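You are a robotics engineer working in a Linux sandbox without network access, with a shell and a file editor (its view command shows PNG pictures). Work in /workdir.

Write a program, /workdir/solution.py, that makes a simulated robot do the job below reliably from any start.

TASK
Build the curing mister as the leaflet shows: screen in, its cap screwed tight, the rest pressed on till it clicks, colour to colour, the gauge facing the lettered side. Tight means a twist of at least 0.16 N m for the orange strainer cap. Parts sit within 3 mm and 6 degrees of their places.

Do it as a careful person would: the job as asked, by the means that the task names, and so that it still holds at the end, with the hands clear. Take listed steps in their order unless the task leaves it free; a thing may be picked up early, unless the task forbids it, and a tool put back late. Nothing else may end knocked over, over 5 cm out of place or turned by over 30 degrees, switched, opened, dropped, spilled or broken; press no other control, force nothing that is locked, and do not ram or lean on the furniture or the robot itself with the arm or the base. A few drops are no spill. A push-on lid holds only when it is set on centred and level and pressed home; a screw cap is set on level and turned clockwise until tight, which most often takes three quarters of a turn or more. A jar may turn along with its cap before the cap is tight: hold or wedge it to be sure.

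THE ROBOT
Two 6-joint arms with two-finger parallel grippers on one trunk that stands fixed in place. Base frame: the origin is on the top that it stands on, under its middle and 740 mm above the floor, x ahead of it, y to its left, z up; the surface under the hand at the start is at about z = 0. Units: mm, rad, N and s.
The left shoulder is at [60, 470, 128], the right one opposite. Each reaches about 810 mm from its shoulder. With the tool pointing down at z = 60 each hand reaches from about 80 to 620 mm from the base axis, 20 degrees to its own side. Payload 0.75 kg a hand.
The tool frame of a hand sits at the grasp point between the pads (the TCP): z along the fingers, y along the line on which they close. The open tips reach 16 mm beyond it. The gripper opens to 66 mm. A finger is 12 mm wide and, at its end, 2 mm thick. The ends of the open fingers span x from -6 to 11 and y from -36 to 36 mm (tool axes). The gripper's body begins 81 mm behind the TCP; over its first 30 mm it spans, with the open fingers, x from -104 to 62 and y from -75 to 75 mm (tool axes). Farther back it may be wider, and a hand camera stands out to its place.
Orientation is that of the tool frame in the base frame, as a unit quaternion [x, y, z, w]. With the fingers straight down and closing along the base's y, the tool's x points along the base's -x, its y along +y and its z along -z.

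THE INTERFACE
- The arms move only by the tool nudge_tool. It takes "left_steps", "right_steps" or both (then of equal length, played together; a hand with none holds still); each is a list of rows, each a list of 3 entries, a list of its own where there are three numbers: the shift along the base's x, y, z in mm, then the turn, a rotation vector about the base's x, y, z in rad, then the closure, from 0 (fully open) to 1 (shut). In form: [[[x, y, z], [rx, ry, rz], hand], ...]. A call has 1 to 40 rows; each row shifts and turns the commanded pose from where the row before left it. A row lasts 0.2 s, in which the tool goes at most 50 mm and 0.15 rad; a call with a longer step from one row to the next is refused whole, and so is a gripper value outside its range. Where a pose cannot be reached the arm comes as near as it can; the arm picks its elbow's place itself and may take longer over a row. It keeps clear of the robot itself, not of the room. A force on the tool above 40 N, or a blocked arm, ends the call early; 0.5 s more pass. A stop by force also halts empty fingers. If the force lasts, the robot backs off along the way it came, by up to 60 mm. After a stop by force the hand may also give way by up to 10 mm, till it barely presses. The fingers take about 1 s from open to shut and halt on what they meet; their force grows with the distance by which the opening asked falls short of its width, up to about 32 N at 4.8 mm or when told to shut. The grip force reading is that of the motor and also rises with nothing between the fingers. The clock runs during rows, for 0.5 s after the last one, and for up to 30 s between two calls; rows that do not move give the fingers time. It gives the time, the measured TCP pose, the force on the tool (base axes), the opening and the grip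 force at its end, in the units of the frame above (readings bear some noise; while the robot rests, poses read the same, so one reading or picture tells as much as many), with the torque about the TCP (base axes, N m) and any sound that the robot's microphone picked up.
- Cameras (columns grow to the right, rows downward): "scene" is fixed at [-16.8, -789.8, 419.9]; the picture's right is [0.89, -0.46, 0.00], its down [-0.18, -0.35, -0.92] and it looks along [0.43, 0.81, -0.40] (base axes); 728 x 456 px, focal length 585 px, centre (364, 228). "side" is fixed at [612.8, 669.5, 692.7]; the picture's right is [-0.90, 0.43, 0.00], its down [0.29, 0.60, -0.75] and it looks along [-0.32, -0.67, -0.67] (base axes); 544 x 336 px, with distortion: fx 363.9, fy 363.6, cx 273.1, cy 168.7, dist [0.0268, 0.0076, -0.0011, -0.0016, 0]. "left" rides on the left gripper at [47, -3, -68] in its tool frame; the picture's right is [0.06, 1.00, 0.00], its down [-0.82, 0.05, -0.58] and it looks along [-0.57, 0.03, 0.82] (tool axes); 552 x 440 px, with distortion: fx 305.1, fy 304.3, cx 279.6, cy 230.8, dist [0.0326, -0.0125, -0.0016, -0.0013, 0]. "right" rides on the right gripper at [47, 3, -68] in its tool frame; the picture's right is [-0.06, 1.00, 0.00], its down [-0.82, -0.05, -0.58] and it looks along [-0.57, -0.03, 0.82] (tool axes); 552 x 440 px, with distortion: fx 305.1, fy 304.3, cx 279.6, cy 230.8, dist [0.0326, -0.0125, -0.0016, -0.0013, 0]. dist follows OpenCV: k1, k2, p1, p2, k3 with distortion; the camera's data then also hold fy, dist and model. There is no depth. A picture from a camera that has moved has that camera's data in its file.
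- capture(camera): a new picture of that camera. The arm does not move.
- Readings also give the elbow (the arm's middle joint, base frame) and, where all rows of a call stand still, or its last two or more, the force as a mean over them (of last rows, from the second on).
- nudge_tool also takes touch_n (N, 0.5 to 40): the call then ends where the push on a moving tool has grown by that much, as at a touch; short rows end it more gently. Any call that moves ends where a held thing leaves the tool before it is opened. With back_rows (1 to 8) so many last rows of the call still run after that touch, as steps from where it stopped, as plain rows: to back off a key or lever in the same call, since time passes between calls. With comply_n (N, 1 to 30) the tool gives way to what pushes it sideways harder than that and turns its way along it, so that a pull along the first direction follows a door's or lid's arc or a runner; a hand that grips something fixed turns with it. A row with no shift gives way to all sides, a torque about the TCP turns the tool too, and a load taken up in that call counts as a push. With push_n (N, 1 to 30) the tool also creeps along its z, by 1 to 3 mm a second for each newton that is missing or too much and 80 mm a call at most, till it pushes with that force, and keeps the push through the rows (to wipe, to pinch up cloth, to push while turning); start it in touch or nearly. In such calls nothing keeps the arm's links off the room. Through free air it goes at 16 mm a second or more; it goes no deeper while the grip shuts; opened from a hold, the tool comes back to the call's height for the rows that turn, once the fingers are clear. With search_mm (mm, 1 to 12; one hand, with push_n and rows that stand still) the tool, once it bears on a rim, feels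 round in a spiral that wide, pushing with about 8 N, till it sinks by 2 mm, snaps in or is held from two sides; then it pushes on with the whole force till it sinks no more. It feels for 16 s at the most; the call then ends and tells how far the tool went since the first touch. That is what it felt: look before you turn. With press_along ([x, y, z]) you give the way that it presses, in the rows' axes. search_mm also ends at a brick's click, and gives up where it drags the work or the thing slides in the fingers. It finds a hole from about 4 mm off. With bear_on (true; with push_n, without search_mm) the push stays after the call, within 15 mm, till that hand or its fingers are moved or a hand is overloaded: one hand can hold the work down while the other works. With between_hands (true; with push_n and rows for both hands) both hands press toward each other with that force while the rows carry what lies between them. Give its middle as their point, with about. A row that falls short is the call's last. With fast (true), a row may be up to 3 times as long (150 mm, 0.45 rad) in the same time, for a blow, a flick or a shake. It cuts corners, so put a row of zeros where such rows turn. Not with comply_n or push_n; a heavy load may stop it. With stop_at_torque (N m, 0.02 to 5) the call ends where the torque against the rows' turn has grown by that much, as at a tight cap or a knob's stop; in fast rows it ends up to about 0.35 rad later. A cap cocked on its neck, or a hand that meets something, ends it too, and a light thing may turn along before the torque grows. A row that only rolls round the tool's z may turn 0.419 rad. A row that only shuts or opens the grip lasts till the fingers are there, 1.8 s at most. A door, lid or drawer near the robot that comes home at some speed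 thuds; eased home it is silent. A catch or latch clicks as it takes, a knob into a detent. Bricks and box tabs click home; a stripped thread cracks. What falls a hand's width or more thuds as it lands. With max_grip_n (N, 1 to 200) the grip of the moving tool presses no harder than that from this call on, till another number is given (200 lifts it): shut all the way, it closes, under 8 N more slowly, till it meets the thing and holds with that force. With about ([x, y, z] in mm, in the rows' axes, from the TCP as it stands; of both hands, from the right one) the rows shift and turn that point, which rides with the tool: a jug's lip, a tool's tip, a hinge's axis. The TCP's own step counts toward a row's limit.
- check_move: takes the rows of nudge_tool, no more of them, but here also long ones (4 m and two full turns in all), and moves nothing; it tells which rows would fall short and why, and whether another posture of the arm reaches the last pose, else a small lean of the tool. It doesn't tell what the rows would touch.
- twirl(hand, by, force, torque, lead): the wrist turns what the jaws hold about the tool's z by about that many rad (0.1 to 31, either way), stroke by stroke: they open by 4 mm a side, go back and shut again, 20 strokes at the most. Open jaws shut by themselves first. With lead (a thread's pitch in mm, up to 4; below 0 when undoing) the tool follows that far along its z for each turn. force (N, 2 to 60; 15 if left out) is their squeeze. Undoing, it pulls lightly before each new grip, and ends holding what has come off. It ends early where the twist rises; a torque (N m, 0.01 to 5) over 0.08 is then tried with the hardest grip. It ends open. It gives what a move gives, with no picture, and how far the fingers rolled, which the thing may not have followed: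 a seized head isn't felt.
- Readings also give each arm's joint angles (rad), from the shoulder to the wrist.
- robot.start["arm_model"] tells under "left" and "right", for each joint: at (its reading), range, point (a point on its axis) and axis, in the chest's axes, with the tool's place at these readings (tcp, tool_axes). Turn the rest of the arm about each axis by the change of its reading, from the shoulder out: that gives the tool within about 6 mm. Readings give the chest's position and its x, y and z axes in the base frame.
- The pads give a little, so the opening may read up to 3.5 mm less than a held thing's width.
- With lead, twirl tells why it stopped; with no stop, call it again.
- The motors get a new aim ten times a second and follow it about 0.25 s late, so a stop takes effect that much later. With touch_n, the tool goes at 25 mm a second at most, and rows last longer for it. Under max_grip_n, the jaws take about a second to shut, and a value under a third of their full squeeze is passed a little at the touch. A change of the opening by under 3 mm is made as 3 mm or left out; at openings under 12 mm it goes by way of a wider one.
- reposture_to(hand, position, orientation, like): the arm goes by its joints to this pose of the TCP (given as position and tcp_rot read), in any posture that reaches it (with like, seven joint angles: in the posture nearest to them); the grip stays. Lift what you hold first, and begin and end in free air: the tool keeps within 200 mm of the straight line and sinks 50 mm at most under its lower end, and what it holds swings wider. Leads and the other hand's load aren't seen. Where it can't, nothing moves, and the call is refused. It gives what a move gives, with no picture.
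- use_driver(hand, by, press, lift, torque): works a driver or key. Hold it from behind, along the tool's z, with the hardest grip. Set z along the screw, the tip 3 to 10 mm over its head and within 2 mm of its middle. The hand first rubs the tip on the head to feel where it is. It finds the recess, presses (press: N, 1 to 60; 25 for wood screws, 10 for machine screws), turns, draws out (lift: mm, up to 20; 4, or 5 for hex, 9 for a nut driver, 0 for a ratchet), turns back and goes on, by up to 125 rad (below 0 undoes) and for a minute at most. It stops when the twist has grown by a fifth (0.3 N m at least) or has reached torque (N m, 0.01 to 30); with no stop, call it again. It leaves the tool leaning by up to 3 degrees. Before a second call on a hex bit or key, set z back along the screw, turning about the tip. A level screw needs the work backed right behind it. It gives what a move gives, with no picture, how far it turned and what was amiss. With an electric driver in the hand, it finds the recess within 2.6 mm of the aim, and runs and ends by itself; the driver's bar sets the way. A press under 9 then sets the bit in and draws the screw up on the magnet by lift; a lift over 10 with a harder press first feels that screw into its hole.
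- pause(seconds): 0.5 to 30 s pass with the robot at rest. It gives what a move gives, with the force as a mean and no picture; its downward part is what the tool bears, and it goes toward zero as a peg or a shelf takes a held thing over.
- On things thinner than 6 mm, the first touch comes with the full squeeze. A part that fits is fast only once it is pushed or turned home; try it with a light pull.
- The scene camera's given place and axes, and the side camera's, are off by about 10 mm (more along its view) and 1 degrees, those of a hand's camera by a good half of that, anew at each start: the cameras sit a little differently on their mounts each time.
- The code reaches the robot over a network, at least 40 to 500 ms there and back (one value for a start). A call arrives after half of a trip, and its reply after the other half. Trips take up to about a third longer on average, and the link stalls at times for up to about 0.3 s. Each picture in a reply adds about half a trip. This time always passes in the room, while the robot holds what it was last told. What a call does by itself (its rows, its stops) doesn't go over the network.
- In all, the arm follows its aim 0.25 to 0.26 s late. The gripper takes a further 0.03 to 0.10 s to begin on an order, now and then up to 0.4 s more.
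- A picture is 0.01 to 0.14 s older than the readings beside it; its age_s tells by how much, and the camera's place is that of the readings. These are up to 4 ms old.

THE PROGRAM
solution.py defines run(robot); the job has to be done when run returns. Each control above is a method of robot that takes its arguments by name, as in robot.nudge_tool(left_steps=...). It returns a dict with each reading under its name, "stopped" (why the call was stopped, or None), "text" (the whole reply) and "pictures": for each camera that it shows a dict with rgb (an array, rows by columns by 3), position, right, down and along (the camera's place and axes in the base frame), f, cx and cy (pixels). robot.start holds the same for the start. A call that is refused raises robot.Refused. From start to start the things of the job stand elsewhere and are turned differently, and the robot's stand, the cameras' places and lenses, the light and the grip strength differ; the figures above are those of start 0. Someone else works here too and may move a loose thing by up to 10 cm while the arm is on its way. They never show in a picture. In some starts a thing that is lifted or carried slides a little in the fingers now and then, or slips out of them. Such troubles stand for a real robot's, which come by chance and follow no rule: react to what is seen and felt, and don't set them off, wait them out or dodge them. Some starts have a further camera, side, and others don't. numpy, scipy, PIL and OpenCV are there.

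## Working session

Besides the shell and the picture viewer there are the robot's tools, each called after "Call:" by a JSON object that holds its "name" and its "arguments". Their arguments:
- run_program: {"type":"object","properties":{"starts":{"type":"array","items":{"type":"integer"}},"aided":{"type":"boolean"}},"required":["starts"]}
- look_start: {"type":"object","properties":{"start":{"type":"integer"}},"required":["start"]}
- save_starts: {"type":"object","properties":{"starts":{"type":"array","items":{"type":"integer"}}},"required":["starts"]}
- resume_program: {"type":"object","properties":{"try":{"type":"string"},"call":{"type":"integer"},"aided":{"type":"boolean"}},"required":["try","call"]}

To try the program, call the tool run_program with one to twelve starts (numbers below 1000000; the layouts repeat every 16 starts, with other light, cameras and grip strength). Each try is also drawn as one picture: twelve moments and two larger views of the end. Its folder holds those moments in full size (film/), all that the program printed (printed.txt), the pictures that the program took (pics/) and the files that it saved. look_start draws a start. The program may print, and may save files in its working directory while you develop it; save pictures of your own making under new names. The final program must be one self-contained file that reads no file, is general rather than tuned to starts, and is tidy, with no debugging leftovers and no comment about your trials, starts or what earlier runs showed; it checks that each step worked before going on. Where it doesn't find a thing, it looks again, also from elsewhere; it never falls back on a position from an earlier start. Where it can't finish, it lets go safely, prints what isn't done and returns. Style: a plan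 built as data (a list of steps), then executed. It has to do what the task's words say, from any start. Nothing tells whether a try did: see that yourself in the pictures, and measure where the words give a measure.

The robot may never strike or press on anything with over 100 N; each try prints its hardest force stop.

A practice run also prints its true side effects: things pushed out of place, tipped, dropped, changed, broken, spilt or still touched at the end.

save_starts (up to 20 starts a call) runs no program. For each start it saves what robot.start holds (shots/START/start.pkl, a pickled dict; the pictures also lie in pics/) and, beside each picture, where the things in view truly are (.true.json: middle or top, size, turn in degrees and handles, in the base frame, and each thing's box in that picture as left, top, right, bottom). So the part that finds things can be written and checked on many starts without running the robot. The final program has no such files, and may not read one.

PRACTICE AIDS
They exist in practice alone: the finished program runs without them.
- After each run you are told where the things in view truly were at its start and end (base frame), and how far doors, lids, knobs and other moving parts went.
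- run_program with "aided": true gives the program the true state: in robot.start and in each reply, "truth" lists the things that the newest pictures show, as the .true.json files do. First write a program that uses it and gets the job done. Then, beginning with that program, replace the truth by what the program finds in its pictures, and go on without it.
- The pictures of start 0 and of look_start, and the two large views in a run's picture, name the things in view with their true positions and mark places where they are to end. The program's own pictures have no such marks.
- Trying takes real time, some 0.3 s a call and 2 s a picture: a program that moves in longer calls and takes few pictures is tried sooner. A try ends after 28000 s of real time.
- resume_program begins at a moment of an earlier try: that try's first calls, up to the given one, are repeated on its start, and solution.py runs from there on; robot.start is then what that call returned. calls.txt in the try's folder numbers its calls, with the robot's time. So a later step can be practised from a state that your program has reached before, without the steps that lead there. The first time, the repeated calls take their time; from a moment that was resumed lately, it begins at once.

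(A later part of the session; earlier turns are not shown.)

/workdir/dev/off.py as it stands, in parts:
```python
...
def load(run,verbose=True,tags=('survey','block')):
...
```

```bash
cd /workdir && cat src/38_room.py src/40_search.py src/45_calibration.py src/50_arm.py
```

```text
# ---------------------------------------------------------------- the room, as obstacles

def solid(pose, half, radius=0.0):
    """A box with these half sizes, widened in x and y by a radius; without width that is a cylinder."""
    return np.r_[inv(pose)[:3].ravel(), half, radius]


def frame_along(axis, position):
    across = unit(np.cross([0.3, 0.5, 0.81], axis))
    return frame(np.c_[across, np.cross(axis, across), axis], position)


def cylinders(shape, pose):
    """Solids that enclose the shape's cones."""
    return [solid(pose @ frame_along(piece[3:6], piece[:3] + piece[3:6] * piece[6] / 2), (0, 0, piece[6] / 2), piece[7:9].max())
            for piece in shape.cones]


def distances(solids, points):
    """Signed distance from each point to each solid."""
    solids = solids.astype(np.float32)
    x, y, z = (abs(points.astype(np.float32) @ solids[:, 4 * i:4 * i + 3].T + solids[:, 4 * i + 3]) - solids[:, 12 + i]
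               for i in range(3))
    across = np.hypot(np.maximum(x, 0), np.maximum(y, 0)) + np.minimum(np.maximum(x, y), 0) - solids[:, 15]
    return np.hypot(np.maximum(across, 0), np.maximum(z, 0)) + np.minimum(np.maximum(across, z), 0)


def clearance(solids, centres, radii, enough=30.0):
    """For each set of spheres, its distance from the solids, counted up to `enough`."""
    solids, least = np.array(solids), np.full(len(centres), enough)
    for group in np.array_split(np.arange(len(radii)), -(-len(radii) // 8)):
        points = centres[:, group]
        middle = points.mean(1)
        extent = (norm(points - middle[:, None]) + radii[group]).max(1)
        near = distances(solids, middle) < (extent + least)[:, None]
        for index in np.nonzero(near.any(0))[0]:
            rows = near[:, index]
            gaps = distances(solids[index:index + 1], points[rows].reshape(-1, 3)).reshape(-1, len(group)) - radii[group]
            least[rows] = np.minimum(least[rows], gaps.min(1))
    return least


def gripper_spheres(width):
    """Rows of centre and radius in the tool frame: the fingers, and the rest with some margin."""
    fingers, rest = [], [(53, 0, -82, 15), (38, 0, -97, 15), (20, 0, -85, 17), (-20, 0, -85, 17), (-7, 0, -120, 40),
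                         (-7, 0, -155, 42), (0, 0, -195, 44), (0, 0, -225, 42), (-50, 0, -122, 21)]
    for side in (-1, 1):
        for back in (1.2, 5, 10, 17, 26, 37, 50):
            radius = min(10, 1 + 0.22 * back)
            fingers += [(x, side * (width / 2 + PAD_SLOPE * back + radius), FINGER_TIP - back, radius)
                        for x in np.linspace(-2.5 - 0.365 * back + 0.7 * radius, 7.4 + 0.22 * back - 0.7 * radius, 3)]
        rest += [(x, side * (width / 2 + 18), -62, 16) for x in (-13, 12)] + [(-97, side * 10, -122, 21), (-75, side * 10, -110, 21)]
        rest += [(x, side * y, -85, 19) for x in (-8, 8) for y in (14, 39, 64)]
    return np.array(fingers), np.array(rest, float)


def shape_spheres(shape, pose):
    """Spheres that roughly fill the shape."""
    rows = []
    for piece in shape.cones:
        radius, length = piece[7:9].max(), piece[6]
        inset = min(0.6 * radius, length / 2)
        for height in np.linspace(inset, length - inset, int((length - 2 * inset) / radius + 1.9)) if length > 5 else ():
            rows.append([*apply(pose, piece[:3] + piece[3:6] * height), radius])
    return np.array(rows)


class Room:
    """What is known of the things on the table."""

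    def __init__(self, calibration):
        self.calibration, self.parts = calibration, make_parts()
        self.board, self.assembly = None, block_shape()

    @property
    def block(self):
        return self.calibration.block

    def seat(self, part, block=None):
        return (self.block if block is None else block) @ shift(*part.seat)

    def set_fitted(self, part, fitted):
        part.fitted, part.pose = fitted, None
        self.assembly = block_shape([other for other in self.parts.values() if other.fitted])

    def loose(self, but=None):
        return [part for part in self.parts.values() if part.pose is not None and part is not but]

    def scene(self, near, but=None):
        """The things that can hide what is at a point."""
        return [(self.assembly, self.block)] * bool(norm(self.block[:3, 3] - near) < 300) + [
            (part.shape, part.pose) for part in self.loose(but) if norm(part.middle() - near) < 60 + part.length]

    def solids(self, but=None):
        """The table, the robot's fixed parts and all that has been found."""
        found = [solid(shift(z=-50), (3000, 3000, 50)), solid(shift(z=50), (0, 0, 55), 55), solid(shift(-20, 20, 400), (0, 0, 400), 65)]
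        for side in SIDES.values():
            foot = shift(*shoulder(side)[:2])
            found += [solid(foot, (0, 0, 22), 108), solid(foot, (0, 0, 330), 75)]
        if self.board is None:
            return found + [solid(shift(450), (350, 600, 140)), solid(shift(700), (130, 400, 310))]
        leaflet = self.board @ shift(180, 0, -BOARD_TOP) @ turn(Y, 30 * DEG) @ shift(40, 0, 150)
        found += [solid(self.board @ shift(z=-BOARD_TOP), (*BOARD_HALF, BOARD_TOP)), solid(leaflet, (43, 218, 165)),
                  solid(self.board @ shift(450), (70, 2000, 2000)), solid(self.block @ shift(z=-13), (*BLOCK_HALF, 13))]
        found += cylinders(BOARD, self.board) + cylinders(self.assembly, self.block)
        return found + [piece for part in self.loose(but) for piece in cylinders(part.shape, part.pose)]

    def beyond_board(self, points):
        """How far the points are outside the board's outline; negative inside."""
        return (abs(apply(inv(self.board), points)[..., :2]) - BOARD_HALF).max(-1)

    def beyond_block(self, points):
        return (abs(apply(inv(self.block), points)[..., :2]) - BLOCK_HALF).max(-1)

    def ground(self, points):
        return np.where(self.beyond_block(points) < 0, BLOCK_TOP, BOARD_TOP * (self.beyond_board(points) < 0))

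    def gap(self, part, poses):
        """How far the part hovers over what it would rest on."""
        cones = part.shape.cones
        ends = apply(poses, np.vstack([cones[:, :3] + cones[:, 3:6] * cones[:, 6:7] * share for share in (0, 0.5, 1)]))
        radii = np.r_[cones[:, 7], cones[:, 7:9].mean(1), cones[:, 8]]
        slants = np.tile(norm(rotate(poses, cones[:, 3:6])[..., :2]), 3)
        return (ends[..., 2] - radii * slants - self.ground(ends)).min(-1)

    def in_work_area(self, points):
        """True around the board, off the robot's feet and the leaflet."""
        x, y = np.moveaxis(apply(inv(self.board), points)[..., :2], -1, 0)
        feet = np.minimum(*[norm(points[..., :2] - shoulder(side)[:2]) for side in SIDES.values()])
        return ((self.beyond_board(points) < 190) & (feet > 105) & (norm(points[..., :2]) > 50)
                & ~((x > 182) & (abs(y) < 212)))
# ---------------------------------------------------------------- finding things in pictures

def resting_poses(part, states):
    """Poses from rows of: middle x, y, z, heading, tilt, roll."""
    x, y, z, yaw, tilt, roll = states.T
    return shift(x, y, z) @ turn(Z, yaw) @ turn(Y, tilt) @ turn(Z, roll) @ shift(z=-part.length / 2)


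def level_poses(states):
    return shift(*states.T[:3]) @ turn(Z, states[:, 3])


def colour_patches(view, cells, material, smallest, largest):
    """Pixel lists of the connected patches of a material's colour whose area (mm^2) is plausible."""
    evidence = EVIDENCE[cells, MATERIALS.index(material)]
    mask = cv2.morphologyEx((evidence > 0.3).astype(np.uint8), cv2.MORPH_OPEN, np.ones((3, 3), np.uint8))
    count, labels, stats, centres = cv2.connectedComponentsWithStats(mask)
    falls = -rotate(view.camera, view.rays(centres))[:, 2]
    areas = stats[:, cv2.CC_STAT_AREA] * ((view.camera[2, 3] - 25) / np.maximum(falls, 0.01) / view.focal[0]) ** 2
    return [np.argwhere(labels[top:top + height, left:left + width] == label)[:, ::-1] + [left, top]
            for label, (left, top, width, height, _) in enumerate(stats)
            if label and falls[label] > 0.3 and smallest < areas[label] < largest]


def lay_over(view, patch, shape, material, poses):
    """The x and y shifts that put the material, or a piece of it, roughly onto the patch."""
    points, _, _, materials = shape.skin
    pieces = shape.cones[shape.cones[:, 9] == MATERIALS.index(material)]
    centres = np.vstack([pieces[:, :3] + pieces[:, 3:6] * pieces[:, 6:7] / 2, points[materials == MATERIALS.index(material)].mean(0)])
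    points = apply(poses, RANDOM.choice(centres, len(poses))[:, None])[:, 0]
    share = RANDOM.random((len(poses), 1)) ** 2
    rays = rotate(view.camera, view.rays(share * RANDOM.choice(patch, len(poses)) + (1 - share) * patch.mean(0)))
    eye = view.camera[:3, 3]
    return (eye + rays * ((points[:, 2] - eye[2]) / rays[:, 2])[:, None] - points)[:, :2]


def climb(states, score, jitter, apart, keep, least=3, tries=30):
    """Random local search; returns the best few states that differ by more than `apart`."""
    for spread in (1.0, 0.6, 0.35, 0.2, 0.0):
        scores, best = score(states), []
        while len(best) < keep and np.isfinite(scores).any():
            best.append(states[scores.argmax()])
            steps = states - best[-1]
            steps[:, 3:] = wrap(steps[:, 3:])
            scores[(abs(steps) < apart).all(1)] = -np.inf
        states = np.repeat(best, tries, axis=0)
        states = np.vstack([best, states + RANDOM.normal(size=states.shape) * jitter * spread])
        keep = max(least, keep - 1)
    return np.array(best)


def search_block(shape, view):
    """The best fit of the block anywhere in the view."""
    seeds = []
    for patch in sorted(colour_patches(view, view.cells, "block", 1500, 1e5), key=len)[-3:]:
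        states = np.c_[np.zeros((200, 2)), np.full(200, BLOCK_TOP), RANDOM.uniform(-np.pi, np.pi, 200)]
        states[:, :2] = lay_over(view, patch, shape, "block", level_poses(states))
        seeds.append(states)
    if not seeds:
        return Fit(np.eye(4), np.zeros((6, 6)), 0.0, 0)
    best = climb(np.vstack(seeds), lambda states: agreement(shape, level_poses(states), view)[1],
                 [14, 14, 0, 0.12], [25, 25, 1, 0.4], keep=7)
    guesses = [pose @ turn(Z, angle) for pose in level_poses(best)[:2] for angle in (0, np.pi)]
    return max((fit_edges(shape, guess, [view], stiffness((15, 15, 15, 4, 4, 4)), (), (12, 8, 5, 3, 2, 2))
                for guess in guesses), key=lambda fit: fit.support * np.sqrt(fit.count))


def search_board(views, block, assembly):
    """The fit of the board that lies under the block, with its pegs on the far side."""
    masked = [without(view, [(assembly, block)], 3) for view in views]
    states = np.r_[block[:2, 3], BOARD_TOP, 0] + RANDOM.uniform(-1, 1, (150, 4)) * [120, 250, 0, 0.15]
    best = climb(states, lambda states: sum(agreement(BOARD, level_poses(states), *seen)[1] for seen in zip(views, masked)),
                 [25, 40, 0, 0.05], [20, 20, 1, 0.1], keep=3, least=1)
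    return fit_edges(BOARD, level_poses(best)[0], views, stiffness((20, 20, 0.01, 0.001, 0.001, 3)), [(assembly, block)], (20, 12, 8, 5))


def without(view, scene, grow, cells=None):
    """The view's colour cells, less those that the scene explains."""
    mask = view.silhouette([(shape, inv(view.camera) @ pose) for shape, pose in scene], grow)
    return np.where(mask, UNSEEN, view.cells if cells is None else cells)


def halo(part, poses, view, cells):
    """Evidence for the part's colour just outside of it, which speaks for a larger thing."""
    points, normals, areas, materials = (values[::2] for values in part.shape.skin)
    poses = inv(view.camera) @ poses
    points, normals = apply(poses, points + 3.5 * normals), rotate(poses, normals)
    sideways = abs((points * normals).sum(-1)) < 0.3 * norm(points)
    evidence = EVIDENCE[view.cells_at(view.pixels(points), cells), materials]
    return (2 * areas * sideways * np.maximum(evidence, 0)).sum(-1)


def search_part(room, part, views, masked, allowed):
    """For each way of resting, the poses that match the colours best; `allowed` vets the middle's place."""
    def score(states):
        poses, total = resting_poses(part, states), np.zeros(len(states))
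        for view, cells in zip(views, masked):
            shown = view.shows(view.pixels(apply(inv(view.camera), states[:, :3])), -20)
            if shown.any():
                total[shown] += agreement(part.shape, poses[shown], view, cells)[1] - halo(part, poses[shown], view, cells)
        return np.where(allowed(states[:, :3]), total - 0.1 * abs(total) * (room.gap(part, poses) / 4) ** 2, -1e9)

    def seeds(tilt, count):
        found = [np.zeros((0, 6))]
        for view, colour, patch in patches:
            states = np.c_[np.zeros((count, 2)), np.full(count, 20.0), RANDOM.uniform(-np.pi, np.pi, count),
                           np.full(count, tilt), RANDOM.choice([-90, 90], count) * DEG]
            for _ in range(2):
                states[:, :2] += lay_over(view, patch, part.shape, colour, resting_poses(part, states))
                states[:, 2] -= room.gap(part, resting_poses(part, states)) * RANDOM.choice([1, 1, 1, 0.5], count)
            found.append(states[allowed(states[:, :3])])
        return np.vstack(found)

    def nearly_allowed(view, patch):
        ray, eye = rotate(view.camera, view.rays(patch.mean(0))), view.camera[:3, 3]
        return allowed(eye + ray * (20 - eye[2]) / ray[2] + RANDOM.normal(size=(30, 3)) * [part.length / 3, part.length / 3, 0]).any()

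    patches = [(view, colour, patch) for view, cells in zip(views, masked) for colour in part.colours
               for patch in colour_patches(view, cells, colour, 40, 6000) if nearly_allowed(view, patch)]
    spin = 0 if part.round else 0.3
    stances = [(part.lying, 40, [4, 4, 2.5, 0.3, 0.1, 0], 6, 3), (0, 8 if part.round else 24, [4, 4, 2, spin, 0, 0], 3, 2)]
    stances += [(np.pi, 8, [4, 4, 2, 0, 0, 0], 2, 1)] * part.stands_on_head
    guesses = []
    for tilt, count, jitter, keep, least in stances:
        states = seeds(tilt, count)
        if len(states):
            best = climb(states, score, jitter, [9, 9, 30, 0.9 if jitter[3] else 9, 0.7, 9 if part.round else 1], keep, least, 24)
            guesses += list(zip(score(best), resting_poses(part, best)))
    top = max([value for value, _ in guesses], default=0)
    return [pose for value, pose in guesses if value > min(0.4 * top, top - 300)]


def turned_over(part, pose):
    return pose @ shift(z=part.length) @ turn(Y, np.pi)


def socket_shows(part, pose, views):
    """Positive where the end at the part's origin shows a dark bore, negative where it is plainly closed."""
    angles = np.linspace(0, 2 * np.pi, 24, endpoint=False)
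    ring = np.c_[np.cos(angles), np.sin(angles), np.zeros(24)]
    circles, total = np.array([0.55 * part.bore * ring, (part.bore + part.grips[0][1]) / 2 * ring]), 0.0
    for view in views:
        seen = inv(view.camera) @ pose
        facing, pixels = unit(seen[:3, 3]) @ seen[:3, 2], view.pixels(apply(seen, circles))
        if facing > 0.3 and (view.cells_at(pixels) != UNSEEN).all():
            inside, around = np.log(np.median(view.sample(pixels).mean(2), axis=1) + 8)
            total += (facing - 0.2) * min(around - inside - 0.13, 0.2)
    return total


def resting_prior(part, pose):
    """How firmly a fit is tied to the pose in which the part rests."""
    if abs(pose[2, 2]) > 0.8:
        return stiffness((5, 5, 2, 0.5, 0.5, 30))
    return stiffness((5, 5, 2, 0.5, 4, 20), turn(Z, heading(pose[:, 2])))


def judge(room, part, guess, views, masked):
    """The guess refined in the views that show it best, and how well it then fits, from 0 to 1."""
    seen = np.array([agreement(part.shape, guess, *pair) for pair in zip(views, masked)])
    worth = seen[:, 0] / norm(np.array([view.camera[:3, 3] for view in views]) - guess[:3, 3]) ** 2
    chosen = [index for index in np.argsort(worth)[-3:] if worth[index] > 0.25 * worth.max()]
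    fit = fit_edges(part.shape, guess, [views[index] for index in chosen], resting_prior(part, guess),
                    room.scene(guess[:3, 3], part), (8, 5, 3, 2), play=0.8)
    area, colour = seen[chosen].sum(0)
    return fit.support * min(1, fit.count / 40) * (0.7 + 0.3 * colour / max(area, 1)), fit.pose


def locate(room, parts, views, allowed):
    """Notes the poses of those parts that are found in the views, at places that allowed(part, points) admits."""
    masked = [without(view, [(room.assembly, room.block)], 4) for view in views]
    for part in room.parts.values():
        if part in parts:
            guesses = search_part(room, part, views, masked, lambda points: allowed(part, points))
            part.merit, pose = max([judge(room, part, guess, views, masked) for guess in guesses],
                                   key=lambda result: result[0], default=(0, None))
            part.pose = pose if part.merit > 0.4 else None
            if part.pose is not None and part.bore:
                part.pose = max((pose, turned_over(part, pose)), key=lambda way: socket_shows(part, way, views) + 0.01 * way[2, 2])
        if part.pose is not None:
            masked = [without(view, [(part.shape, part.pose)], 4, cells) for view, cells in zip(views, masked)]
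# ---------------------------------------------------------------- hand-eye calibration

class Calibration:
    """A Kalman filter over each arm's joint offsets and tool offset, and the block's pose."""

    ARM = {"left": 0, "right": 12}
    BLOCK_AT = 24
    TOOL_OFFSET = np.array([0.0, 0, 0, 0, 0, 0])
    ARM_SPREAD = np.r_[[1.5 * DEG] * 6, [1.5] * 3, [0.3 * DEG] * 3]

    def __init__(self):
        self.state = np.zeros(30)
        self.covariance = np.diag(np.r_[self.ARM_SPREAD, self.ARM_SPREAD, np.ones(6)] ** 2)
        self.block_guess = np.eye(4)

    def _correction(self, hand, state):
        values = state[self.ARM[hand]:][:12]
        return values[:6], moved(np.eye(4), values[6:] + self.TOOL_OFFSET)

    def true_tool(self, hand, reading, state=None):
        """Where the fingers are when the tool's pose reads as given."""
        offsets, tool_offset = self._correction(hand, self.state if state is None else state)
        joints = inverse(SIDES[hand], reading)
        return forward(SIDES[hand], joints + offsets) @ inv(forward(SIDES[hand], joints)) @ reading @ tool_offset

    def joints_for(self, hand, tool):
        """The joint readings at which the fingers are at the given pose."""
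        offsets, tool_offset = self._correction(hand, self.state)
        return inverse(SIDES[hand], tool @ inv(tool_offset)) - offsets

    @property
    def block(self):
        return moved(self.block_guess, self.state[self.BLOCK_AT:])

    def restart_block(self, pose):
        self.block_guess = shift(pose[0, 3], pose[1, 3], BLOCK_TOP) @ turn(Z, heading(pose[:, 0]))
        self.state[self.BLOCK_AT:] = self.covariance[self.BLOCK_AT:] = self.covariance[:, self.BLOCK_AT:] = 0
        self.covariance[self.BLOCK_AT:, self.BLOCK_AT:] = np.diag([30, 30, 0.3, 0.05 * DEG, 0.05 * DEG, 10 * DEG]) ** 2

    def loosen_block(self):
        """Allows for the block having been nudged."""
        self.covariance[self.BLOCK_AT:, self.BLOCK_AT:] += np.diag([1, 1, 0, 0, 0, 0.4 * DEG]) ** 2

    def observe(self, hand, reading, tool, fit):
        """Takes in a fit of the block made with the tool taken to be at `tool`; False if it is implausible."""
        in_tool = inv(tool) @ fit.pose

        def miss(state):
            return between(moved(self.block_guess, state[self.BLOCK_AT:]), self.true_tool(hand, reading, state) @ in_tool)

        lever = np.eye(6)
        lever[:3, 3:] = np.cross(np.eye(3), fit.pose[:3, 3] - tool[:3, 3]).T
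        noise = (1.5 * np.linalg.inv(fit.information + 1e-6 * np.eye(6))
                 + lever @ np.linalg.inv(stiffness((0.4, 0.4, 0.4, 0.15, 0.15, 0.15))) @ lever.T)
        state = self.state
        for _ in range(3):
            now = miss(state)
            slopes = np.array([miss(state + step) - now for step in 1e-5 * np.eye(30)]).T / 1e-5
            surprise = slopes @ (state - self.state) - now
            weight = np.linalg.inv(slopes @ self.covariance @ slopes.T + noise)
            gain = self.covariance @ slopes.T @ weight
            state = self.state + gain @ surprise
        self.surprise = surprise @ weight @ surprise
        if self.surprise > 60:
            return False
        self.state, self.covariance = state, self.covariance - gain @ slopes @ self.covariance
        return True
# ---------------------------------------------------------------- one arm

OPEN_WIDTH = 66.0


class Arm:
    """Moves one arm by its joints, making up for their friction, and takes its camera's pictures."""

    def __init__(self, robot, hand, calibration):
        self.robot, self.hand, self.side, self.calibration = robot, hand, SIDES[hand], calibration
        self.reply, self.sounds = robot.start, ""
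        self.aim = self.joints
        self.friction = np.array([0.18, 1.0, 0.33, 0.12, 0.15, 0.15]) * DEG
        self.slack, self.bias = np.zeros(6), np.zeros(6)
        self.closure = 1 - self.width / OPEN_WIDTH
        self.mount = self.given_mount = inv(self.reading) @ View(robot.start["pictures"][hand]).reported

    @property
    def reading(self):
        return frame(Rotation.from_quat(self.reply[self.hand + "_tcp_rot"]).as_matrix(), self.reply[self.hand + "_position"])

    @property
    def joints(self):
        return inverse(self.side, self.reading)

    @property
    def tool(self):
        return self.calibration.true_tool(self.hand, self.reading)

    @property
    def width(self):
        return self.reply[self.hand + "_width"]

    def joints_for(self, tool):
        return self.calibration.joints_for(self.hand, tool)

    def send(self, aims, **options):
        """Plays joint aims as rows, split where they are too long; False if the motion was cut short."""
        rows, pose = [], forward(self.side, self.aim)
        for aim in aims:
            step = between(pose, forward(self.side, aim))
            count = int(max(norm(step[:3]) / 40, norm(step[3:]) / 0.12, abs(aim - self.aim).max() / 0.14)) + 1
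            for target in forward(self.side, np.linspace(self.aim, aim, count + 1)[1:]):
                step, pose = between(pose, target), target
                rows.append([step[:3].tolist(), step[3:].tolist(), float(np.clip(self.closure, 0, 1))])
            self.aim = aim
        for first in range(0, len(rows), 40):
            self.reply = self.robot.nudge_tool(**{self.hand + "_steps": rows[first:first + 40]}, **options)
            self.sounds += self.reply.get("sound") or ""
            if self.reply["stopped"]:
                self.forget_aim()
                return False
        return True

    def forget_aim(self):
        """After a call that moved the commanded pose by itself."""
        self.aim, self.slack, self.bias = self.joints, np.zeros(6), np.zeros(6)

    def follow(self, path, **options):
        """Goes through the joint readings given, leading each joint by its friction."""
        start, before, aims, slack = self.joints, self.slack, [], self.slack
        for here, there in zip([start, *path], path):
            slack = np.where(abs(there - here) > 0.03 * DEG, np.sign(there - here) * self.friction, slack)
            aims += [here + self.bias + slack] * bool(abs(slack - before).max() > 0 and abs(there - here).max() > 0.01)
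            aims.append(there + self.bias + slack)
            before = slack
        done = self.send(aims + aims[-1:], **options)
        if done:
            lag = self.aim - self.joints
            slid = (abs(self.joints - start) > 0.12 * DEG) & ((len(path) > 1) | ((self.joints - start) * slack > 0))
            self.slack = np.where(slid, slack, np.clip(lag - self.bias, -self.friction, self.friction))
            self.bias = lag - self.slack
        return done

    def straight(self, target, step=8.0, **options):
        start = self.tool
        way = between(start, target)
        count = int(max(norm(way[:3]) / step, norm(way[3:]) / 0.08)) + 1
        return self.follow([self.joints_for(moved(start, way * share)) for share in np.arange(1, count + 1) / count], **options)

    def set_width(self, width, **options):
        self.closure = 1 - width / OPEN_WIDTH
        self.send([self.aim] * 2, **options)

    def look(self):
        view = View(self.robot.capture(camera=self.hand)["pictures"][self.hand])
        view.hand, view.reading = self.hand, view.reported @ inv(self.given_mount)
        view.blockers = finger_scene(inv(self.mount), self.width)
        self.place_view(view)
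        return view

    def place_view(self, view):
        view.tool = self.calibration.true_tool(self.hand, view.reading)
        view.camera = view.tool @ self.mount
```

```bash
cd /workdir && cat dev/dbg.py dev/exp6.py dev/t_loc.py dev/off.py; cat tools/starts_table.py | head -40
```

```text
import pickle,time
np.set_printoptions(linewidth=200,suppress=True,precision=2)
LOG=[]
class Spy:
    def __init__(s,robot): s.r=robot; s.start=robot.start; s.Refused=robot.Refused; s.last=robot.start; s.tag=''; s.truth={}; s.n=0; s.note(robot.start)
    def note(s,r):
        for t in r.get('truth') or []: s.truth[t['name']]=t
    def __getattr__(s,n):
        def f(**k):
            r=getattr(s.r,n)(**k); s.n+=1; s.note(r)
            if n=='capture': LOG.append(dict(cam=k['camera'],tag=s.tag,n=s.n,pic=r['pictures'][k['camera']],r={a:b for a,b in s.last.items() if a not in('pictures','arm_model','truth')},truth=r.get('truth')))
            elif n!='check_move': s.last=r
            return r
        return f
def save(): pickle.dump(LOG,open('log.pkl','wb'))
def D6(d): return np.r_[d[:3],d[3:]/DEG]
def aimed(target,yaw,lean,roll=0):
    return shift(*target)@turn(Z,yaw*DEG)@turn(Y,np.pi-lean*DEG)@turn(Z,roll*DEG)
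def jgo(a,M):
    q=a.joints_for(M); assert within_limits(q),(a.hand,M[:3,3],q); return a.follow([q])
def bearing(a,p): return heading(np.array(p)-shoulder(a.side))/DEG
def camlook(a,t,dist,off,dyaw=0):
    for k in range(8):
        M=aimed((0,0,0),bearing(a,t)+dyaw,off-35+5*k); C=M@a.mount; M[:3,3]=np.array(t)-C[:3,2]*dist-C[:3,3]
        if within_limits(a.joints_for(M),.03): break
    jgo(a,M); return a.look()
def setup(robot,hands):
    cal=Calibration(); arms={h:Arm(robot,h,cal) for h in SIDES}
    for h,a in arms.items():
        a.mount=fit_mount([View(robot.start['pictures'][h])],[a.width],a.given_mount); jgo(a,aimed((250,-330*a.side,280),0,0))
    first=True
    for h in hands:
        a=arms[h]
        for k,(d,off,dy) in enumerate(((300,35,0),(220,45,40),(220,45,-40),(200,30,0))):
            v=camlook(a,(360,30,38) if first else cal.block[:3,3],d,off,dy); f=search_block(v)
            if first: cal.restart_block(f.pose); first=False
            print('cal',h,round(f.support,2),cal.observe(h,v.reading,v.tool,f),round(cal.surprise,1))
        jgo(a,aimed((250,-330*a.side,280),0,0))
    return cal,arms
def settle(a,M,tol=.8,n=6,verbose=True):
    out=[]
    for i in range(n):
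        e=between(a.tool,M); out.append(e[:3].round(1).tolist())
        if norm(e[:2])<tol and abs(e[2])<2*tol and norm(e[3:])<1*DEG: break
        a.follow([a.joints_for(M)])
    if verbose: print('  settle',out,D6(between(a.tool,M)))
def state(a,msg=''):
    r=a.reply; print(msg,'t',r['time'],'tool',a.tool[:3,3],'F',r[a.hand+'_contact_force'],'T',r[a.hand+'_torque'],'w',a.width,'g',r[a.hand+'_grip_force'],'stop',r['stopped'],{k:v for k,v in r.items() if not k.startswith(('left','right','chest')) and k not in('stopped','time','text','pictures','truth')})
def findpart(a,p,t,views):
    c=np.array(t['centre']); best=search_part(p,views,[v.cells for v in views],lambda m:norm(m-c)<25)
    fs=[fit_edges(p.shape,P,views,stiffness((4,4,2,3,3,15))) for P in best]
    f=max(fs,key=lambda f:f.support*sum(agreement(p.shape,f.pose,v)[1] for v in views)); print('found',p.name,apply(f.pose,np.array([[0,0,p.length/2]])),c,'tilt',tilt_of(f.pose)/DEG,f.support); return f.pose
def inhand(a,p,G,msg=''):
    v=a.look(); f=fit_edges(p.shape,v.tool@G,[v],stiffness((4,1,4,3,10,10),v.tool),reaches=(14,9,5,3,2)); G2=inv(v.tool)@f.pose
    print('  inhand',msg,'sup %.2f n %d'%(f.support,f.count),'change',D6(between(G,G2))); return G2,v
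def run(robot):
    robot=Spy(robot)
    try: body(robot)
    finally: save()
def body(robot):
    cal=Calibration(); arms={h:Arm(robot,h,cal) for h in SIDES}; R=[]; rng=np.random.default_rng(3)
    for h,a in arms.items(): jgo(a,aimed((250,-400*a.side,280),0,0))
    def rec(a,tag):
        r=a.reply; R.append(dict(h=a.hand,tag=tag,aim=a.aim.copy(),q=a.joints,F=r[a.hand+'_contact_force'],Fm=r.get(a.hand+'_mean force'),T=r[a.hand+'_torque'],st=r['stopped'],t=r['time']))
    T=[t for t in robot.truth.values() if 'size' in t and 'board' not in t['name']]
    for h,a in arms.items():
        for k,(d,z,lean) in enumerate(((230,230,0),(400,230,0),(540,230,20),(700,230,50),(380,200,-15))):
            b=25*a.side; p=shoulder(a.side)[:2]+d*np.array([np.cos(b*DEG),np.sin(b*DEG)])
            if d>600: b=60*a.side; p=shoulder(a.side)[:2]+d*np.array([np.cos(b*DEG),np.sin(b*DEG)])
            q0=a.joints_for(aimed((*p,z),b,lean))
            if not within_limits(q0): print('skip',k); continue
            a.send([q0]*2)
            for i in range(10):
                s=rng.choice([-1,1],6); a.send([a.aim+s*np.array([1.2,3.5,1.8,1.5,1.5,1.5])*DEG-(a.aim-q0)*.25]*3); rec(a,'free%d'%k)
        jgo(a,aimed((250,-400*a.side,280),0,0)); a.set_width(0)
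        for k,(dd,lean) in enumerate(((470,10),(540,40))):
            G=np.array([(x,y) for x in range(140,470,10) for y in range(-250,350,10)],float); G=G[abs(norm(G-shoulder(a.side)[:2])-dd)<25]
            def clr(p,u):
                return np.min([norm(p-u*s-np.array(t['centre'][:2]))-max(t['size'])/2 for t in T for s in (0,40,80)],0)
            c=clr(G,unit(G-shoulder(a.side)[:2])); p=G[c.argmax()]; print(h,p,c.max())
            if c.max()<30: continue
            M=aimed((*p,60),bearing(a,(*p,0)),lean)@shift(z=-17); jgo(a,shift(z=140)@M); a.straight(M,20)
            for i in range(30):
                z=a.tool[2,3]; a.straight(shift(z=-6)@a.tool,3); rec(a,'down%d'%k)
                if z-a.tool[2,3]<1.5 and z<50: break
            base=a.aim.copy(); KP=np.array([60,200,150,20,37,20])*1.3
            for F in (3,6,9,12,15,18):
                J=jacobian(a.side,a.joints); a.send([base+J.T@np.array([0,0,-F/1000,0,0,0])/KP]*4); rec(a,'push%d'%k)
            top=a.aim.copy()
            for j in (0,1,2,3,4):
                for s in (1,-1):
                    a.send([top+np.eye(6)[j]*s*np.array([1.5,1,1,2.5,1.5,0])*DEG]*4); rec(a,'pert%d'%k)
            a.send([base]*2); a.forget_aim(); a.straight(shift(z=200)@a.tool,30)
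        jgo(a,aimed((250,-400*a.side,280),0,0))
    pickle.dump(R,open('sid.pkl','wb'))
from off import *
from col1 import tname
import os
ims=[]
for run in sorted(glob.glob('/workdir/runs/008*')):
    run=run.split('/')[-1]
    if len(sys.argv)>1 and run[9:] not in sys.argv[1:]: continue
    L,V,cal=load(run,False); truth={tname(x['name']):x for e in L for x in e['truth']}; room=Room(cal); t0=time.time()
    f=search_board(V,cal.block,room.assembly); room.board=f.pose; t1=time.time(); off=np.r_[(cal.block[:3,3]-truth['mister block']['centre'])[:2],0]
    locate(room,list(room.parts.values()),V,lambda p,x:room.in_work_area(x))
    out=[]
    for n,p in room.parts.items():
        t=truth[n]
        if p.pose is None: out.append('%s MISSING'%n); continue
        e=p.middle()-t['centre']-off; dt=tilt_of(p.pose)/DEG-t['tilt']
        if p.reversible: dt=min(abs(dt),abs(180-tilt_of(p.pose)/DEG-t['tilt']))
        if norm(e)>9 or abs(dt)>12 or p.merit<.55: out.append('%s e%s dt%d m%.2f'%(n,e.round(),dt,p.merit))
    print(run[9:],'board',f.pose[:2,3]-truth['mister ware board']['centre'][:2]-off[:2],'%.1f %.2f'%(heading(f.pose[:,0])/DEG,f.support),'%.1fs %.1fs'%(t1-t0,time.time()-t1),out,flush=True)
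    if len(sys.argv)>1:
        for e,v in zip(L,V):
            if e['tag']=='survey': ims.append(overlay(v,[(BOARD,room.board)]+[(p.shape,p.pose) for p in room.loose()]))
if ims: sheet(ims,4)
import sys,pickle,glob,time; sys.path[:0]=['/workdir/dev','/workdir/tools']
from lib import *
np.set_printoptions(linewidth=200,suppress=True,precision=2)
BLOCK=block_shape()
def tcp(r,h): return frame(Rotation.from_quat(r[h+'_tcp_rot']).as_matrix(),r[h+'_position'])
def overlay(v,scene,scale=1,col=(255,0,255)):
    im=cv2.resize(v.rgb[...,::-1].clip(0,255).astype(np.uint8),None,fx=scale,fy=scale,interpolation=cv2.INTER_CUBIC)
    sc=[(s,inv(v.camera)@p) for s,p in scene]
    for k in range(len(sc)):
        P=visible_edges(v,[sc[k]]+sc[:k]+sc[k+1:]+v.blockers)[0]
        for u in v.pixels(apply(sc[k][1],P)): cv2.circle(im,tuple(np.round((u+.5)*scale-.5).astype(int)),0,col,-1)
    return im
def sheet(ims,cols,out='/workdir/view/m.png'):
    ims=list(ims); h=max(i.shape[0] for i in ims); w=max(i.shape[1] for i in ims)
    M=np.zeros((-(-len(ims)//cols)*h,cols*w,3),np.uint8)
    for k,i in enumerate(ims): M[k//cols*h:k//cols*h+i.shape[0],k%cols*w:k%cols*w+i.shape[1]]=i
    cv2.imwrite(out,M)
def label(im,s): im=np.ascontiguousarray(im); cv2.putText(im,s,(4,14),0,.45,(0,255,255),1,cv2.LINE_AA); return im
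def load(run,verbose=True,tags=('survey','block')):
    L=[e for e in pickle.load(open(f'/workdir/runs/{run}/log.pkl','rb')) if e['tag'] in tags]
    V=[View(e['pic']) for e in L]; mount={}; cal=Calibration()
    for h in SIDES:
        k=[i for i,e in enumerate(L) if e['cam']==h]; nom=inv(tcp(L[k[0]]['r'],h))@V[k[0]].reported
        mount[h]=fit_mount([V[i] for i in k[:2]],[L[i]['r'][h+'_width'] for i in k[:2]],nom)
        for i in k: v=V[i]; v.hand=h; v.reading=v.reported@inv(nom); v.blockers=finger_scene(inv(mount[h]),L[i]['r'][h+'_width'])
    def upd():
        for v in V: v.tool=cal.true_tool(v.hand,v.reading); v.camera=v.tool@mount[v.hand]
    upd(); first=True; seen=set()
    for e,v in zip(L,V):
        if e['tag']!='block': continue
        t=time.time()
        f=search_block(BLOCK,v) if v.hand not in seen else fit_edges(BLOCK,cal.block,[v],stiffness((15,15,15,4,4,4)),reaches=(12,8,5,3,2,2))
        if f.support<.6: f=search_block(BLOCK,v)
        if first: cal.restart_block(f.pose); first=False
        ok=f.support>.6 and cal.observe(v.hand,v.reading,v.tool,f); upd()
        if ok: seen.add(v.hand)
        v.block=inv(v.camera)@cal.block
        if verbose: print('  ',v.hand,'sup %.2f n %d'%(f.support,f.count),ok,'chi %.1f'%getattr(cal,'surprise',-1),'%.2fs'%(time.time()-t))
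    return L,V,cal
if __name__=='__main__':
    ims=[]
    for run in sorted(glob.glob('/workdir/runs/008*')):
        run=run.split('/')[-1]; L,V,cal=load(run,len(sys.argv)>1); t=[x for e in L for x in e['truth'] if x['name']=='mister block'][0]
        print(run,cal.block[:3,3]-t['centre'],(wrap(heading(cal.block[:,0])-t['yaw']*DEG)/DEG).round(2),'L',cal.state[:6]/DEG,cal.state[6:9],'R',cal.state[12:18]/DEG,cal.state[18:21])
        ims.append(label(cv2.resize(overlay(V[4],[(BLOCK,cal.block)]),None,fx=.8,fy=.8,interpolation=cv2.INTER_AREA),run))
    sheet(ims,4)
import json,glob,os,pickle
for s in range(16):
    th={}
    for f in glob.glob(f'shots/{s}/pics/*.true.json'):
        for t in json.load(open(f))['things']: th[t['name']]=t
    st=pickle.load(open(f'shots/{s}/start.pkl','rb'))
    print('== start',s, list(st['pictures']), st['left_position'], st['right_position'], st['chest position'], st['pictures']['scene']['position'], st['pictures']['scene']['f'], st['pictures']['left']['f'])
    for n in sorted(th):
        t=th[n]; print('   %-22s'%n,t['centre'],t['size'],t['yaw'],t['tilt'],t['foot_top_z'], {k:v for k,v in t.items() if k not in('name','centre','size','yaw','tilt','foot_top_z','box')})
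```

View /workdir/start0/pics/000_scene.png

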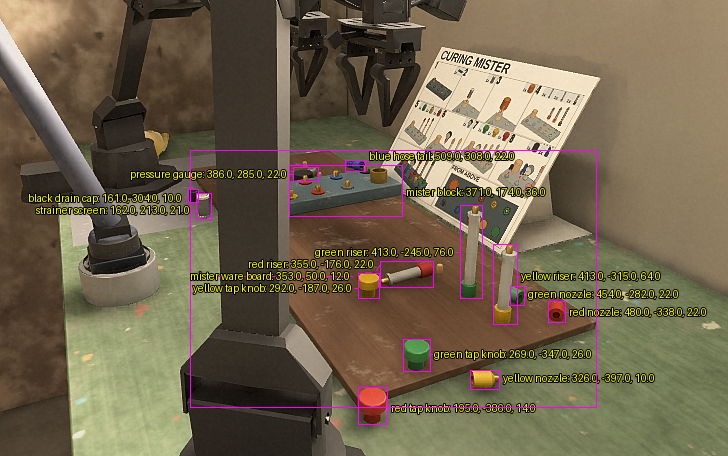

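```bash
cd /workdir && cat dev/col1.py | head -20; python3 - <<'E'
import json,glob,pickle,sys
sys.path[:0]=['dev']
for s in range(16):
    th={}
    for f in glob.glob(f'shots/{s}/pics/*.true.json'):
        for t in json.load(open(f))['things']: th[t['name']]=t
    o=[]
    for n in sorted(th):
        t=th[n]
        if 'size' not in t: continue
        w=n.split(); a=(w[0][0]+w[-1][:2])
        o.append('%s(%d,%d,%d|%d,%d)'%(a,*t['centre'],t['yaw'],t['tilt']))
    print(s,len(o),' '.join(o))
E
sed -n 1,200p runs/009_start13/calls.txt | head -5; python3 - <<'E'
import pickle
st=pickle.load(open('/workdir/shots/0/start.pkl','rb'))
print({k:v for k,v in st.items() if k not in('pictures','text')})
E
```

```text
from off import *
from gmm import *
NAMES={'strainer screen':'screen','orange strainer cap':'strainer cap','pressure gauge':'gauge','blue hose tail':'hose tail','black drain cap':'drain cap'}
def tname(n): return NAMES.get(n,n.replace(' tap',''))
if __name__=='__main__':
  parts=make_parts(); S={m:[] for m in MATERIALS}; crops=[]; sup={}
  uv=np.stack(np.meshgrid(np.arange(4,548,4.),np.arange(4,436,4.)),-1)
  for run in sorted(glob.glob('/workdir/runs/008*')):
    run=run.split('/')[-1]; L,V,cal=load(run,False); truth={tname(x['name']):x for e in L for x in e['truth']}
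    for e,v in zip(L,V):
        hid=v.cells==UNSEEN; F=v.colours(hid); fg=v.silhouette([(BLOCK,inv(v.camera)@cal.block)],6)
        for n,p in parts.items():
            t=truth[n]; c=np.array(t['centre']); u=v.pixels(apply(inv(v.camera),c[None]))[0]; d=norm(c-v.camera[:3,3])
            m=np.zeros(fg.shape,np.uint8); cv2.circle(m,tuple(u.clip(-999,2000).astype(int).tolist()),int((p.length/2+16)*305/d*1.2),1,-1); fg|=m>0
            if not v.shows(u,25) or d>380 or hid[int(u[1]),int(u[0])]: continue
            tl=t['tilt']; N=600; st=np.c_[c+RANDOM.normal(size=(N,3))*[4,4,0],RANDOM.uniform(-np.pi,np.pi,N),np.full(N,tl*DEG),np.full(N,np.pi/2)]
            best=climb(st,lambda s:agreement(p.shape,resting_poses(p,s),v)[1]-norm(s[:,:3]-c)**2*.5,lambda s:np.array([3,3,0,.2,0,0]),[5,5,9,.6,1,1],4)
            f=max((fit_edges(p.shape,P,[v],stiffness((4,4,2,5,5,15))) for P in resting_poses(p,best)),key=lambda f:f.support)
            sup.setdefault(n.split()[-1] if n.split()[0] in('red','green','yellow') else n,[]).append(f.support)
            if RANDOM.random()<.22: crops.append((n,label(overlay(v,[(p.shape,f.pose)],3)[max(0,int(u[1]*3)-90):,max(0,int(u[0]*3)-90):][:180,:180],'%.2f'%f.support)))
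0 16 bca(161,304,10|162,0) bta(509,308,22|107,97) gno(454,-282,22|-172,90) gri(413,-245,76|-90,0) gkn(269,-347,26|-13,0) mbl(371,174,36|-179,0) mbo(353,50,12|-90,0) oca(259,392,33|71,0) pga(386,285,22|-53,91) rno(480,-338,22|60,90) rri(355,-176,22|-179,92) rkn(195,-386,14|1,0) ssc(162,213,21|159,0) yno(326,-397,10|-112,90) yri(413,-315,64|-90,0) ykn(292,-187,26|21,0)
1 16 bca(237,326,22|109,0) bta(497,350,22|132,97) gno(450,-190,22|-145,90) gri(413,-245,76|-90,0) gkn(311,-388,14|-170,0) mbl(356,97,36|-70,0) mbo(353,50,12|-90,0) oca(137,337,21|-86,90) pga(483,290,22|-30,91) rno(455,-349,22|-59,90) rri(493,-343,22|110,92) rkn(285,-330,26|-173,0) ssc(337,467,33|178,0) yno(498,-244,22|-124,90) yri(413,-315,64|-90,0) ykn(159,-207,14|-153,0)
2 16 bca(267,312,22|-117,0) bta(499,372,22|-72,97) gno(378,-365,22|-104,90) gri(413,-245,76|-90,0) gkn(275,-282,26|25,0) mbl(371,68,36|-179,0) mbo(353,50,12|-90,0) oca(192,323,33|110,0) pga(436,377,22|60,91) rno(495,-305,22|-1,90) rri(472,-230,22|123,92) rkn(252,-413,14|-100,180) ssc(326,397,33|-166,0) yno(395,-181,22|-87,90) yri(413,-315,64|-90,0) ykn(174,-223,14|-34,0)
3 16 bca(171,288,10|96,0) bta(406,349,22|-130,97) gno(457,-233,22|118,90) gri(413,-245,76|-90,0) gkn(309,-310,26|-32,0) mbl(323,78,36|-172,0) mbo(353,50,12|-90,0) oca(194,341,33|-133,0) pga(401,400,22|-120,91) rno(485,-301,21|94,90) rri(338,-380,16|-59,105) rkn(213,-281,26|-30,0) ssc(314,375,33|136,0) yno(500,-185,22|116,90) yri(413,-315,64|-90,0) ykn(99,-68,14|-130,94)
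4 16 bca(233,263,22|-2,0) bta(363,320,22|-138,97) gno(360,-210,21|-115,90) gri(413,-245,76|-90,0) gkn(314,-291,26|-58,0) mbl(376,28,36|89,0) mbo(353,50,12|-90,0) oca(245,421,33|82,0) pga(443,363,22|124,91) rno(552,-239,10|71,90) rri(380,-358,22|-84,92) rkn(249,-260,26|-150,0) ssc(156,221,11|-88,90) yno(469,-447,10|-95,90) yri(413,-315,64|-90,0) ykn(244,-118,26|-162,0)
5 16 bca(241,421,22|-103,0) bta(380,288,22|-111,97) gno(389,-375,22|-147,90) gri(413,-255,76|-90,0) gkn(284,-295,26|52,0) mbl(375,56,36|50,0) mbo(355,40,12|-90,0) oca(156,282,21|-86,89) pga(472,301,22|156,91) rno(462,-232,22|4,90) rri(469,-291,22|-141,92) rkn(203,-302,26|-82,0) ssc(370,439,33|159,0) yno(378,-218,22|-115,90) yri(413,-325,64|-90,0) ykn(282,-131,26|119,0)
6 16 bca(162,284,10|119,0) bta(436,347,22|31,97) gno(313,-118,21|155,90) gri(413,-245,76|-90,0) gkn(302,-252,26|-26,0) mbl(323,22,36|-163,0) mbo(353,50,12|-90,0) oca(309,427,33|-111,0) pga(447,274,22|-176,91) rno(375,-215,21|156,90) rri(531,-179,16|120,105) rkn(169,-265,14|86,94) ssc(200,199,33|-23,0) yno(427,-354,21|-169,90) yri(413,-315,64|-90,0) ykn(206,-150,26|-4,0)
7 16 bca(282,308,22|-40,0) bta(514,375,22|-105,97) gno(488,-313,22|-138,90) gri(415,-243,76|-90,0) gkn(292,-365,26|-107,0) mbl(342,100,36|-16,0) mbo(355,52,12|-90,0) oca(289,418,33|76,0) pga(500,296,22|-109,91) rno(333,-229,22|146,90) rri(346,-317,22|149,92) rkn(216,-244,26|158,0) ssc(245,224,33|36,0) yno(495,-191,22|169,90) yri(416,-313,64|-90,0) ykn(252,-81,26|10,0)
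8 16 bca(237,316,22|-6,0) bta(524,301,18|-32,122) gno(405,-198,21|-150,90) gri(413,-245,76|-90,0) gkn(248,-294,26|127,0) mbl(335,80,36|-58,0) mbo(353,50,12|-90,0) oca(216,372,33|-148,0) pga(397,311,22|-97,91) rno(515,-187,21|-171,90) rri(480,-202,22|-101,92) rkn(269,-361,26|120,0) ssc(356,438,33|-2,0) yno(370,-282,22|162,90) yri(413,-315,64|-90,0) ykn(166,-111,14|-166,0)
9 16 bca(289,312,22|8,0) bta(414,397,22|3,97) gno(338,-197,22|147,90) gri(413,-245,76|-90,0) gkn(291,-250,26|-36,0) mbl(401,55,36|79,0) mbo(353,50,12|-90,0) oca(142,283,21|-96,90) pga(483,292,22|161,91) rno(472,-360,22|18,90) rri(397,-355,20|-36,95) rkn(163,-250,14|-101,0) ssc(268,204,33|-103,0) yno(428,-413,9|41,90) yri(413,-315,64|-90,0) ykn(166,-178,14|103,0)
10 16 bca(190,300,22|65,0) bta(497,296,22|-37,97) gno(477,-319,21|-155,90) gri(413,-245,76|-90,0) gkn(159,-230,14|-117,0) mbl(432,14,36|-83,0) mbo(353,50,12|-90,0) oca(269,291,33|30,0) pga(374,345,22|-5,91) rno(480,-261,21|-88,90) rri(397,-380,17|-153,79) rkn(240,-265,26|-35,0) ssc(252,222,33|162,0) yno(354,-363,21|-55,90) yri(413,-315,64|-90,0) ykn(165,-120,14|87,0)
11 16 bca(169,345,9|78,90) bta(465,317,22|175,97) gno(432,-181,22|173,90) gri(413,-245,76|-90,0) gkn(163,-264,14|-152,0) mbl(324,3,36|178,0) mbo(353,50,12|-90,0) oca(285,328,33|-64,0) pga(509,381,22|-121,90) rno(396,-402,9|-120,90) rri(499,-365,20|-59,74) rkn(323,-455,14|-156,180) ssc(158,197,11|90,90) yno(476,-319,21|-109,90) yri(413,-315,64|-90,0) ykn(219,-192,26|176,0)
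12 16 bca(297,281,22|0,0) bta(483,386,22|119,97) gno(481,-288,21|112,90) gri(413,-245,76|-90,0) gkn(134,-326,14|-5,180) mbl(437,69,36|-97,0) mbo(353,50,12|-90,0) oca(223,274,33|-89,0) pga(503,282,22|-65,91) rno(363,-200,21|43,90) rri(499,-251,21|-88,94) rkn(322,-251,26|-86,0) ssc(344,308,33|99,0) yno(466,-368,22|134,91) yri(413,-315,64|-90,0) ykn(162,-220,14|15,0)
13 16 bca(284,359,22|127,0) bta(496,339,22|-133,97) gno(335,-297,21|-121,90) gri(413,-245,76|-90,0) gkn(257,-318,26|69,0) mbl(360,7,36|-22,0) mbo(353,50,12|-90,0) oca(208,315,33|-119,0) pga(434,342,22|-179,91) rno(326,-336,21|-48,90) rri(531,-247,16|83,80) rkn(164,-260,14|25,0) ssc(356,431,33|161,0) yno(497,-355,21|-103,90) yri(413,-315,64|-90,0) ykn(229,-167,26|44,0)
14 16 bca(224,378,22|172,0) bta(385,360,22|-86,97) gno(480,-201,22|173,90) gri(413,-245,76|-90,0) gkn(273,-333,26|126,0) mbl(350,85,36|98,0) mbo(353,50,12|-90,0) oca(263,328,33|-15,0) pga(452,371,22|-135,91) rno(428,-352,22|173,90) rri(368,-330,22|-87,92) rkn(311,-260,26|37,0) ssc(194,252,33|-115,0) yno(487,-320,22|-174,90) yri(413,-315,64|-90,0) ykn(226,-142,26|-112,0)
15 16 bca(212,332,22|148,0) bta(418,318,22|-112,97) gno(347,-341,21|-160,90) gri(410,-234,76|-90,0) gkn(271,-417,14|-133,180) mbl(324,-35,36|178,0) mbo(352,61,12|-90,0) oca(261,452,33|146,0) pga(514,402,22|-59,90) rno(489,-270,21|144,90) rri(466,-345,20|-164,95) rkn(223,-307,26|-99,0) ssc(196,203,33|-164,0) yno(349,-282,21|-135,90) yri(410,-304,64|-90,0) ykn(122,-202,14|-168,94)
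1 3.0 s nudge_tool
2 5.2 s nudge_tool
3 8.2 s nudge_tool
4 8.5 s capture
5 11.7 s nudge_tool
{'stopped': None, 'time': 0.0, 'left_position': [286.2, 49.6, 262.0], 'left_tcp_rot': [0.0, 1.0, 0.006, -0.003], 'left_contact_force': [0.6, 0.0, 1.3], 'left_torque': [0.01, 0.01, 0.01], 'left_width': 65.9, 'left_grip_force': 0.1, 'left_joint angles': [1.077, 0.506, 0.0, 0.724, 0.0, 1.925, 1.077], 'left_elbow': [154.1, 296.1, 361.0], 'right_position': [314.3, -162.9, 256.5], 'right_tcp_rot': [-0.002, 1.0, -0.004, -0.003], 'right_contact_force': [-0.2, -0.5, 0.2], 'right_torque': [0.0, -0.03, -0.02], 'right_width': 65.9, 'right_grip_force': 0.0, 'right_joint angles': [0.878, 0.148, 0.0, 1.288, 0.002, 1.716, 0.874], 'right_elbow': [126.1, -389.9, 416.0], 'chest position': [0.0, -0.2, 128.1], 'chest axes': [[1.0, 0.0004, 0.0], [-0.0004, 1.0, 0.0], [0.0, 0.0, 1.0]], 'arm_model': {'left': {'at': [1.07722, 0.50649, 0.0, 0.72414, 0.00087, 1.92527, 1.07634], 'range': [[-3.05433, 3.05433], [-1.81514, 1.22173], [0.0, 0.0], [0.03491, 3.10669], [-3.05433, 3.05433], [-1.8326, 2.19911], [-3.05433, 3.05433]], 'point': [[60.0, 470.0, -48.0], [60.0, 470.0, 0.0], [60.0, 470.0, 0.0], [153.6, 296.0, 233.5], [242.9, 130.0, 300.2], [287.6, 46.9, 333.6], [286.8, 48.2, 228.9]], 'axis': [[0.0, 0.0, -1.0], [0.8806, 0.4738, 0.0], [0.0, 0.0, 0.0], [0.8806, 0.4738, 0.0], [-0.4466, 0.8302, -0.3337], [0.8808, 0.4735, -0.0008], [0.0074, -0.0121, 0.9999]], 'slides': [False, False, False, False, False, False, False], 'tcp': [286.2, 49.4, 133.9], 'tool_axes': [[-1.0, 0.0002, 0.0066], [0.0003, 0.9999, 0.0121], [-0.0066, 0.0121, -0.9999]]}, 'right': {'at': [0.87825, 0.14853, 0.0, 1.28718, 0.0014, 1.71618, 0.87441], 'range': [[-3.05433, 3.05433], [-1.81514, 1.22173], [0.0, 0.0], [0.03491, 3.10669], [-3.05433, 3.05433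], [-1.8326, 2.19911], [-3.05433, 3.05433]], 'point': [[60.0, -470.0, -48.0], [60.0, -470.0, 0.0], [60.0, -470.0, 0.0], [126.0, -390.5, 287.9], [252.5, -238.0, 314.8], [315.8, -161.7, 328.3], [315.0, -162.4, 223.6]], 'axis': [[0.0, 0.0, 1.0], [-0.7696, 0.6385, 0.0], [0.0, 0.0, 0.0], [-0.7696, 0.6385, 0.0], [0.6327, 0.7626, 0.1346], [-0.7698, 0.6383, 0.0013], [-0.0077, -0.0072, -0.9999]], 'slides': [False, False, False, False, False, False, False], 'tcp': [314.3, -163.1, 128.6], 'tool_axes': [[-1.0, -0.0032, 0.0069], [-0.0032, 1.0, -0.0072], [-0.0069, -0.0072, -1.0]]}}}
```

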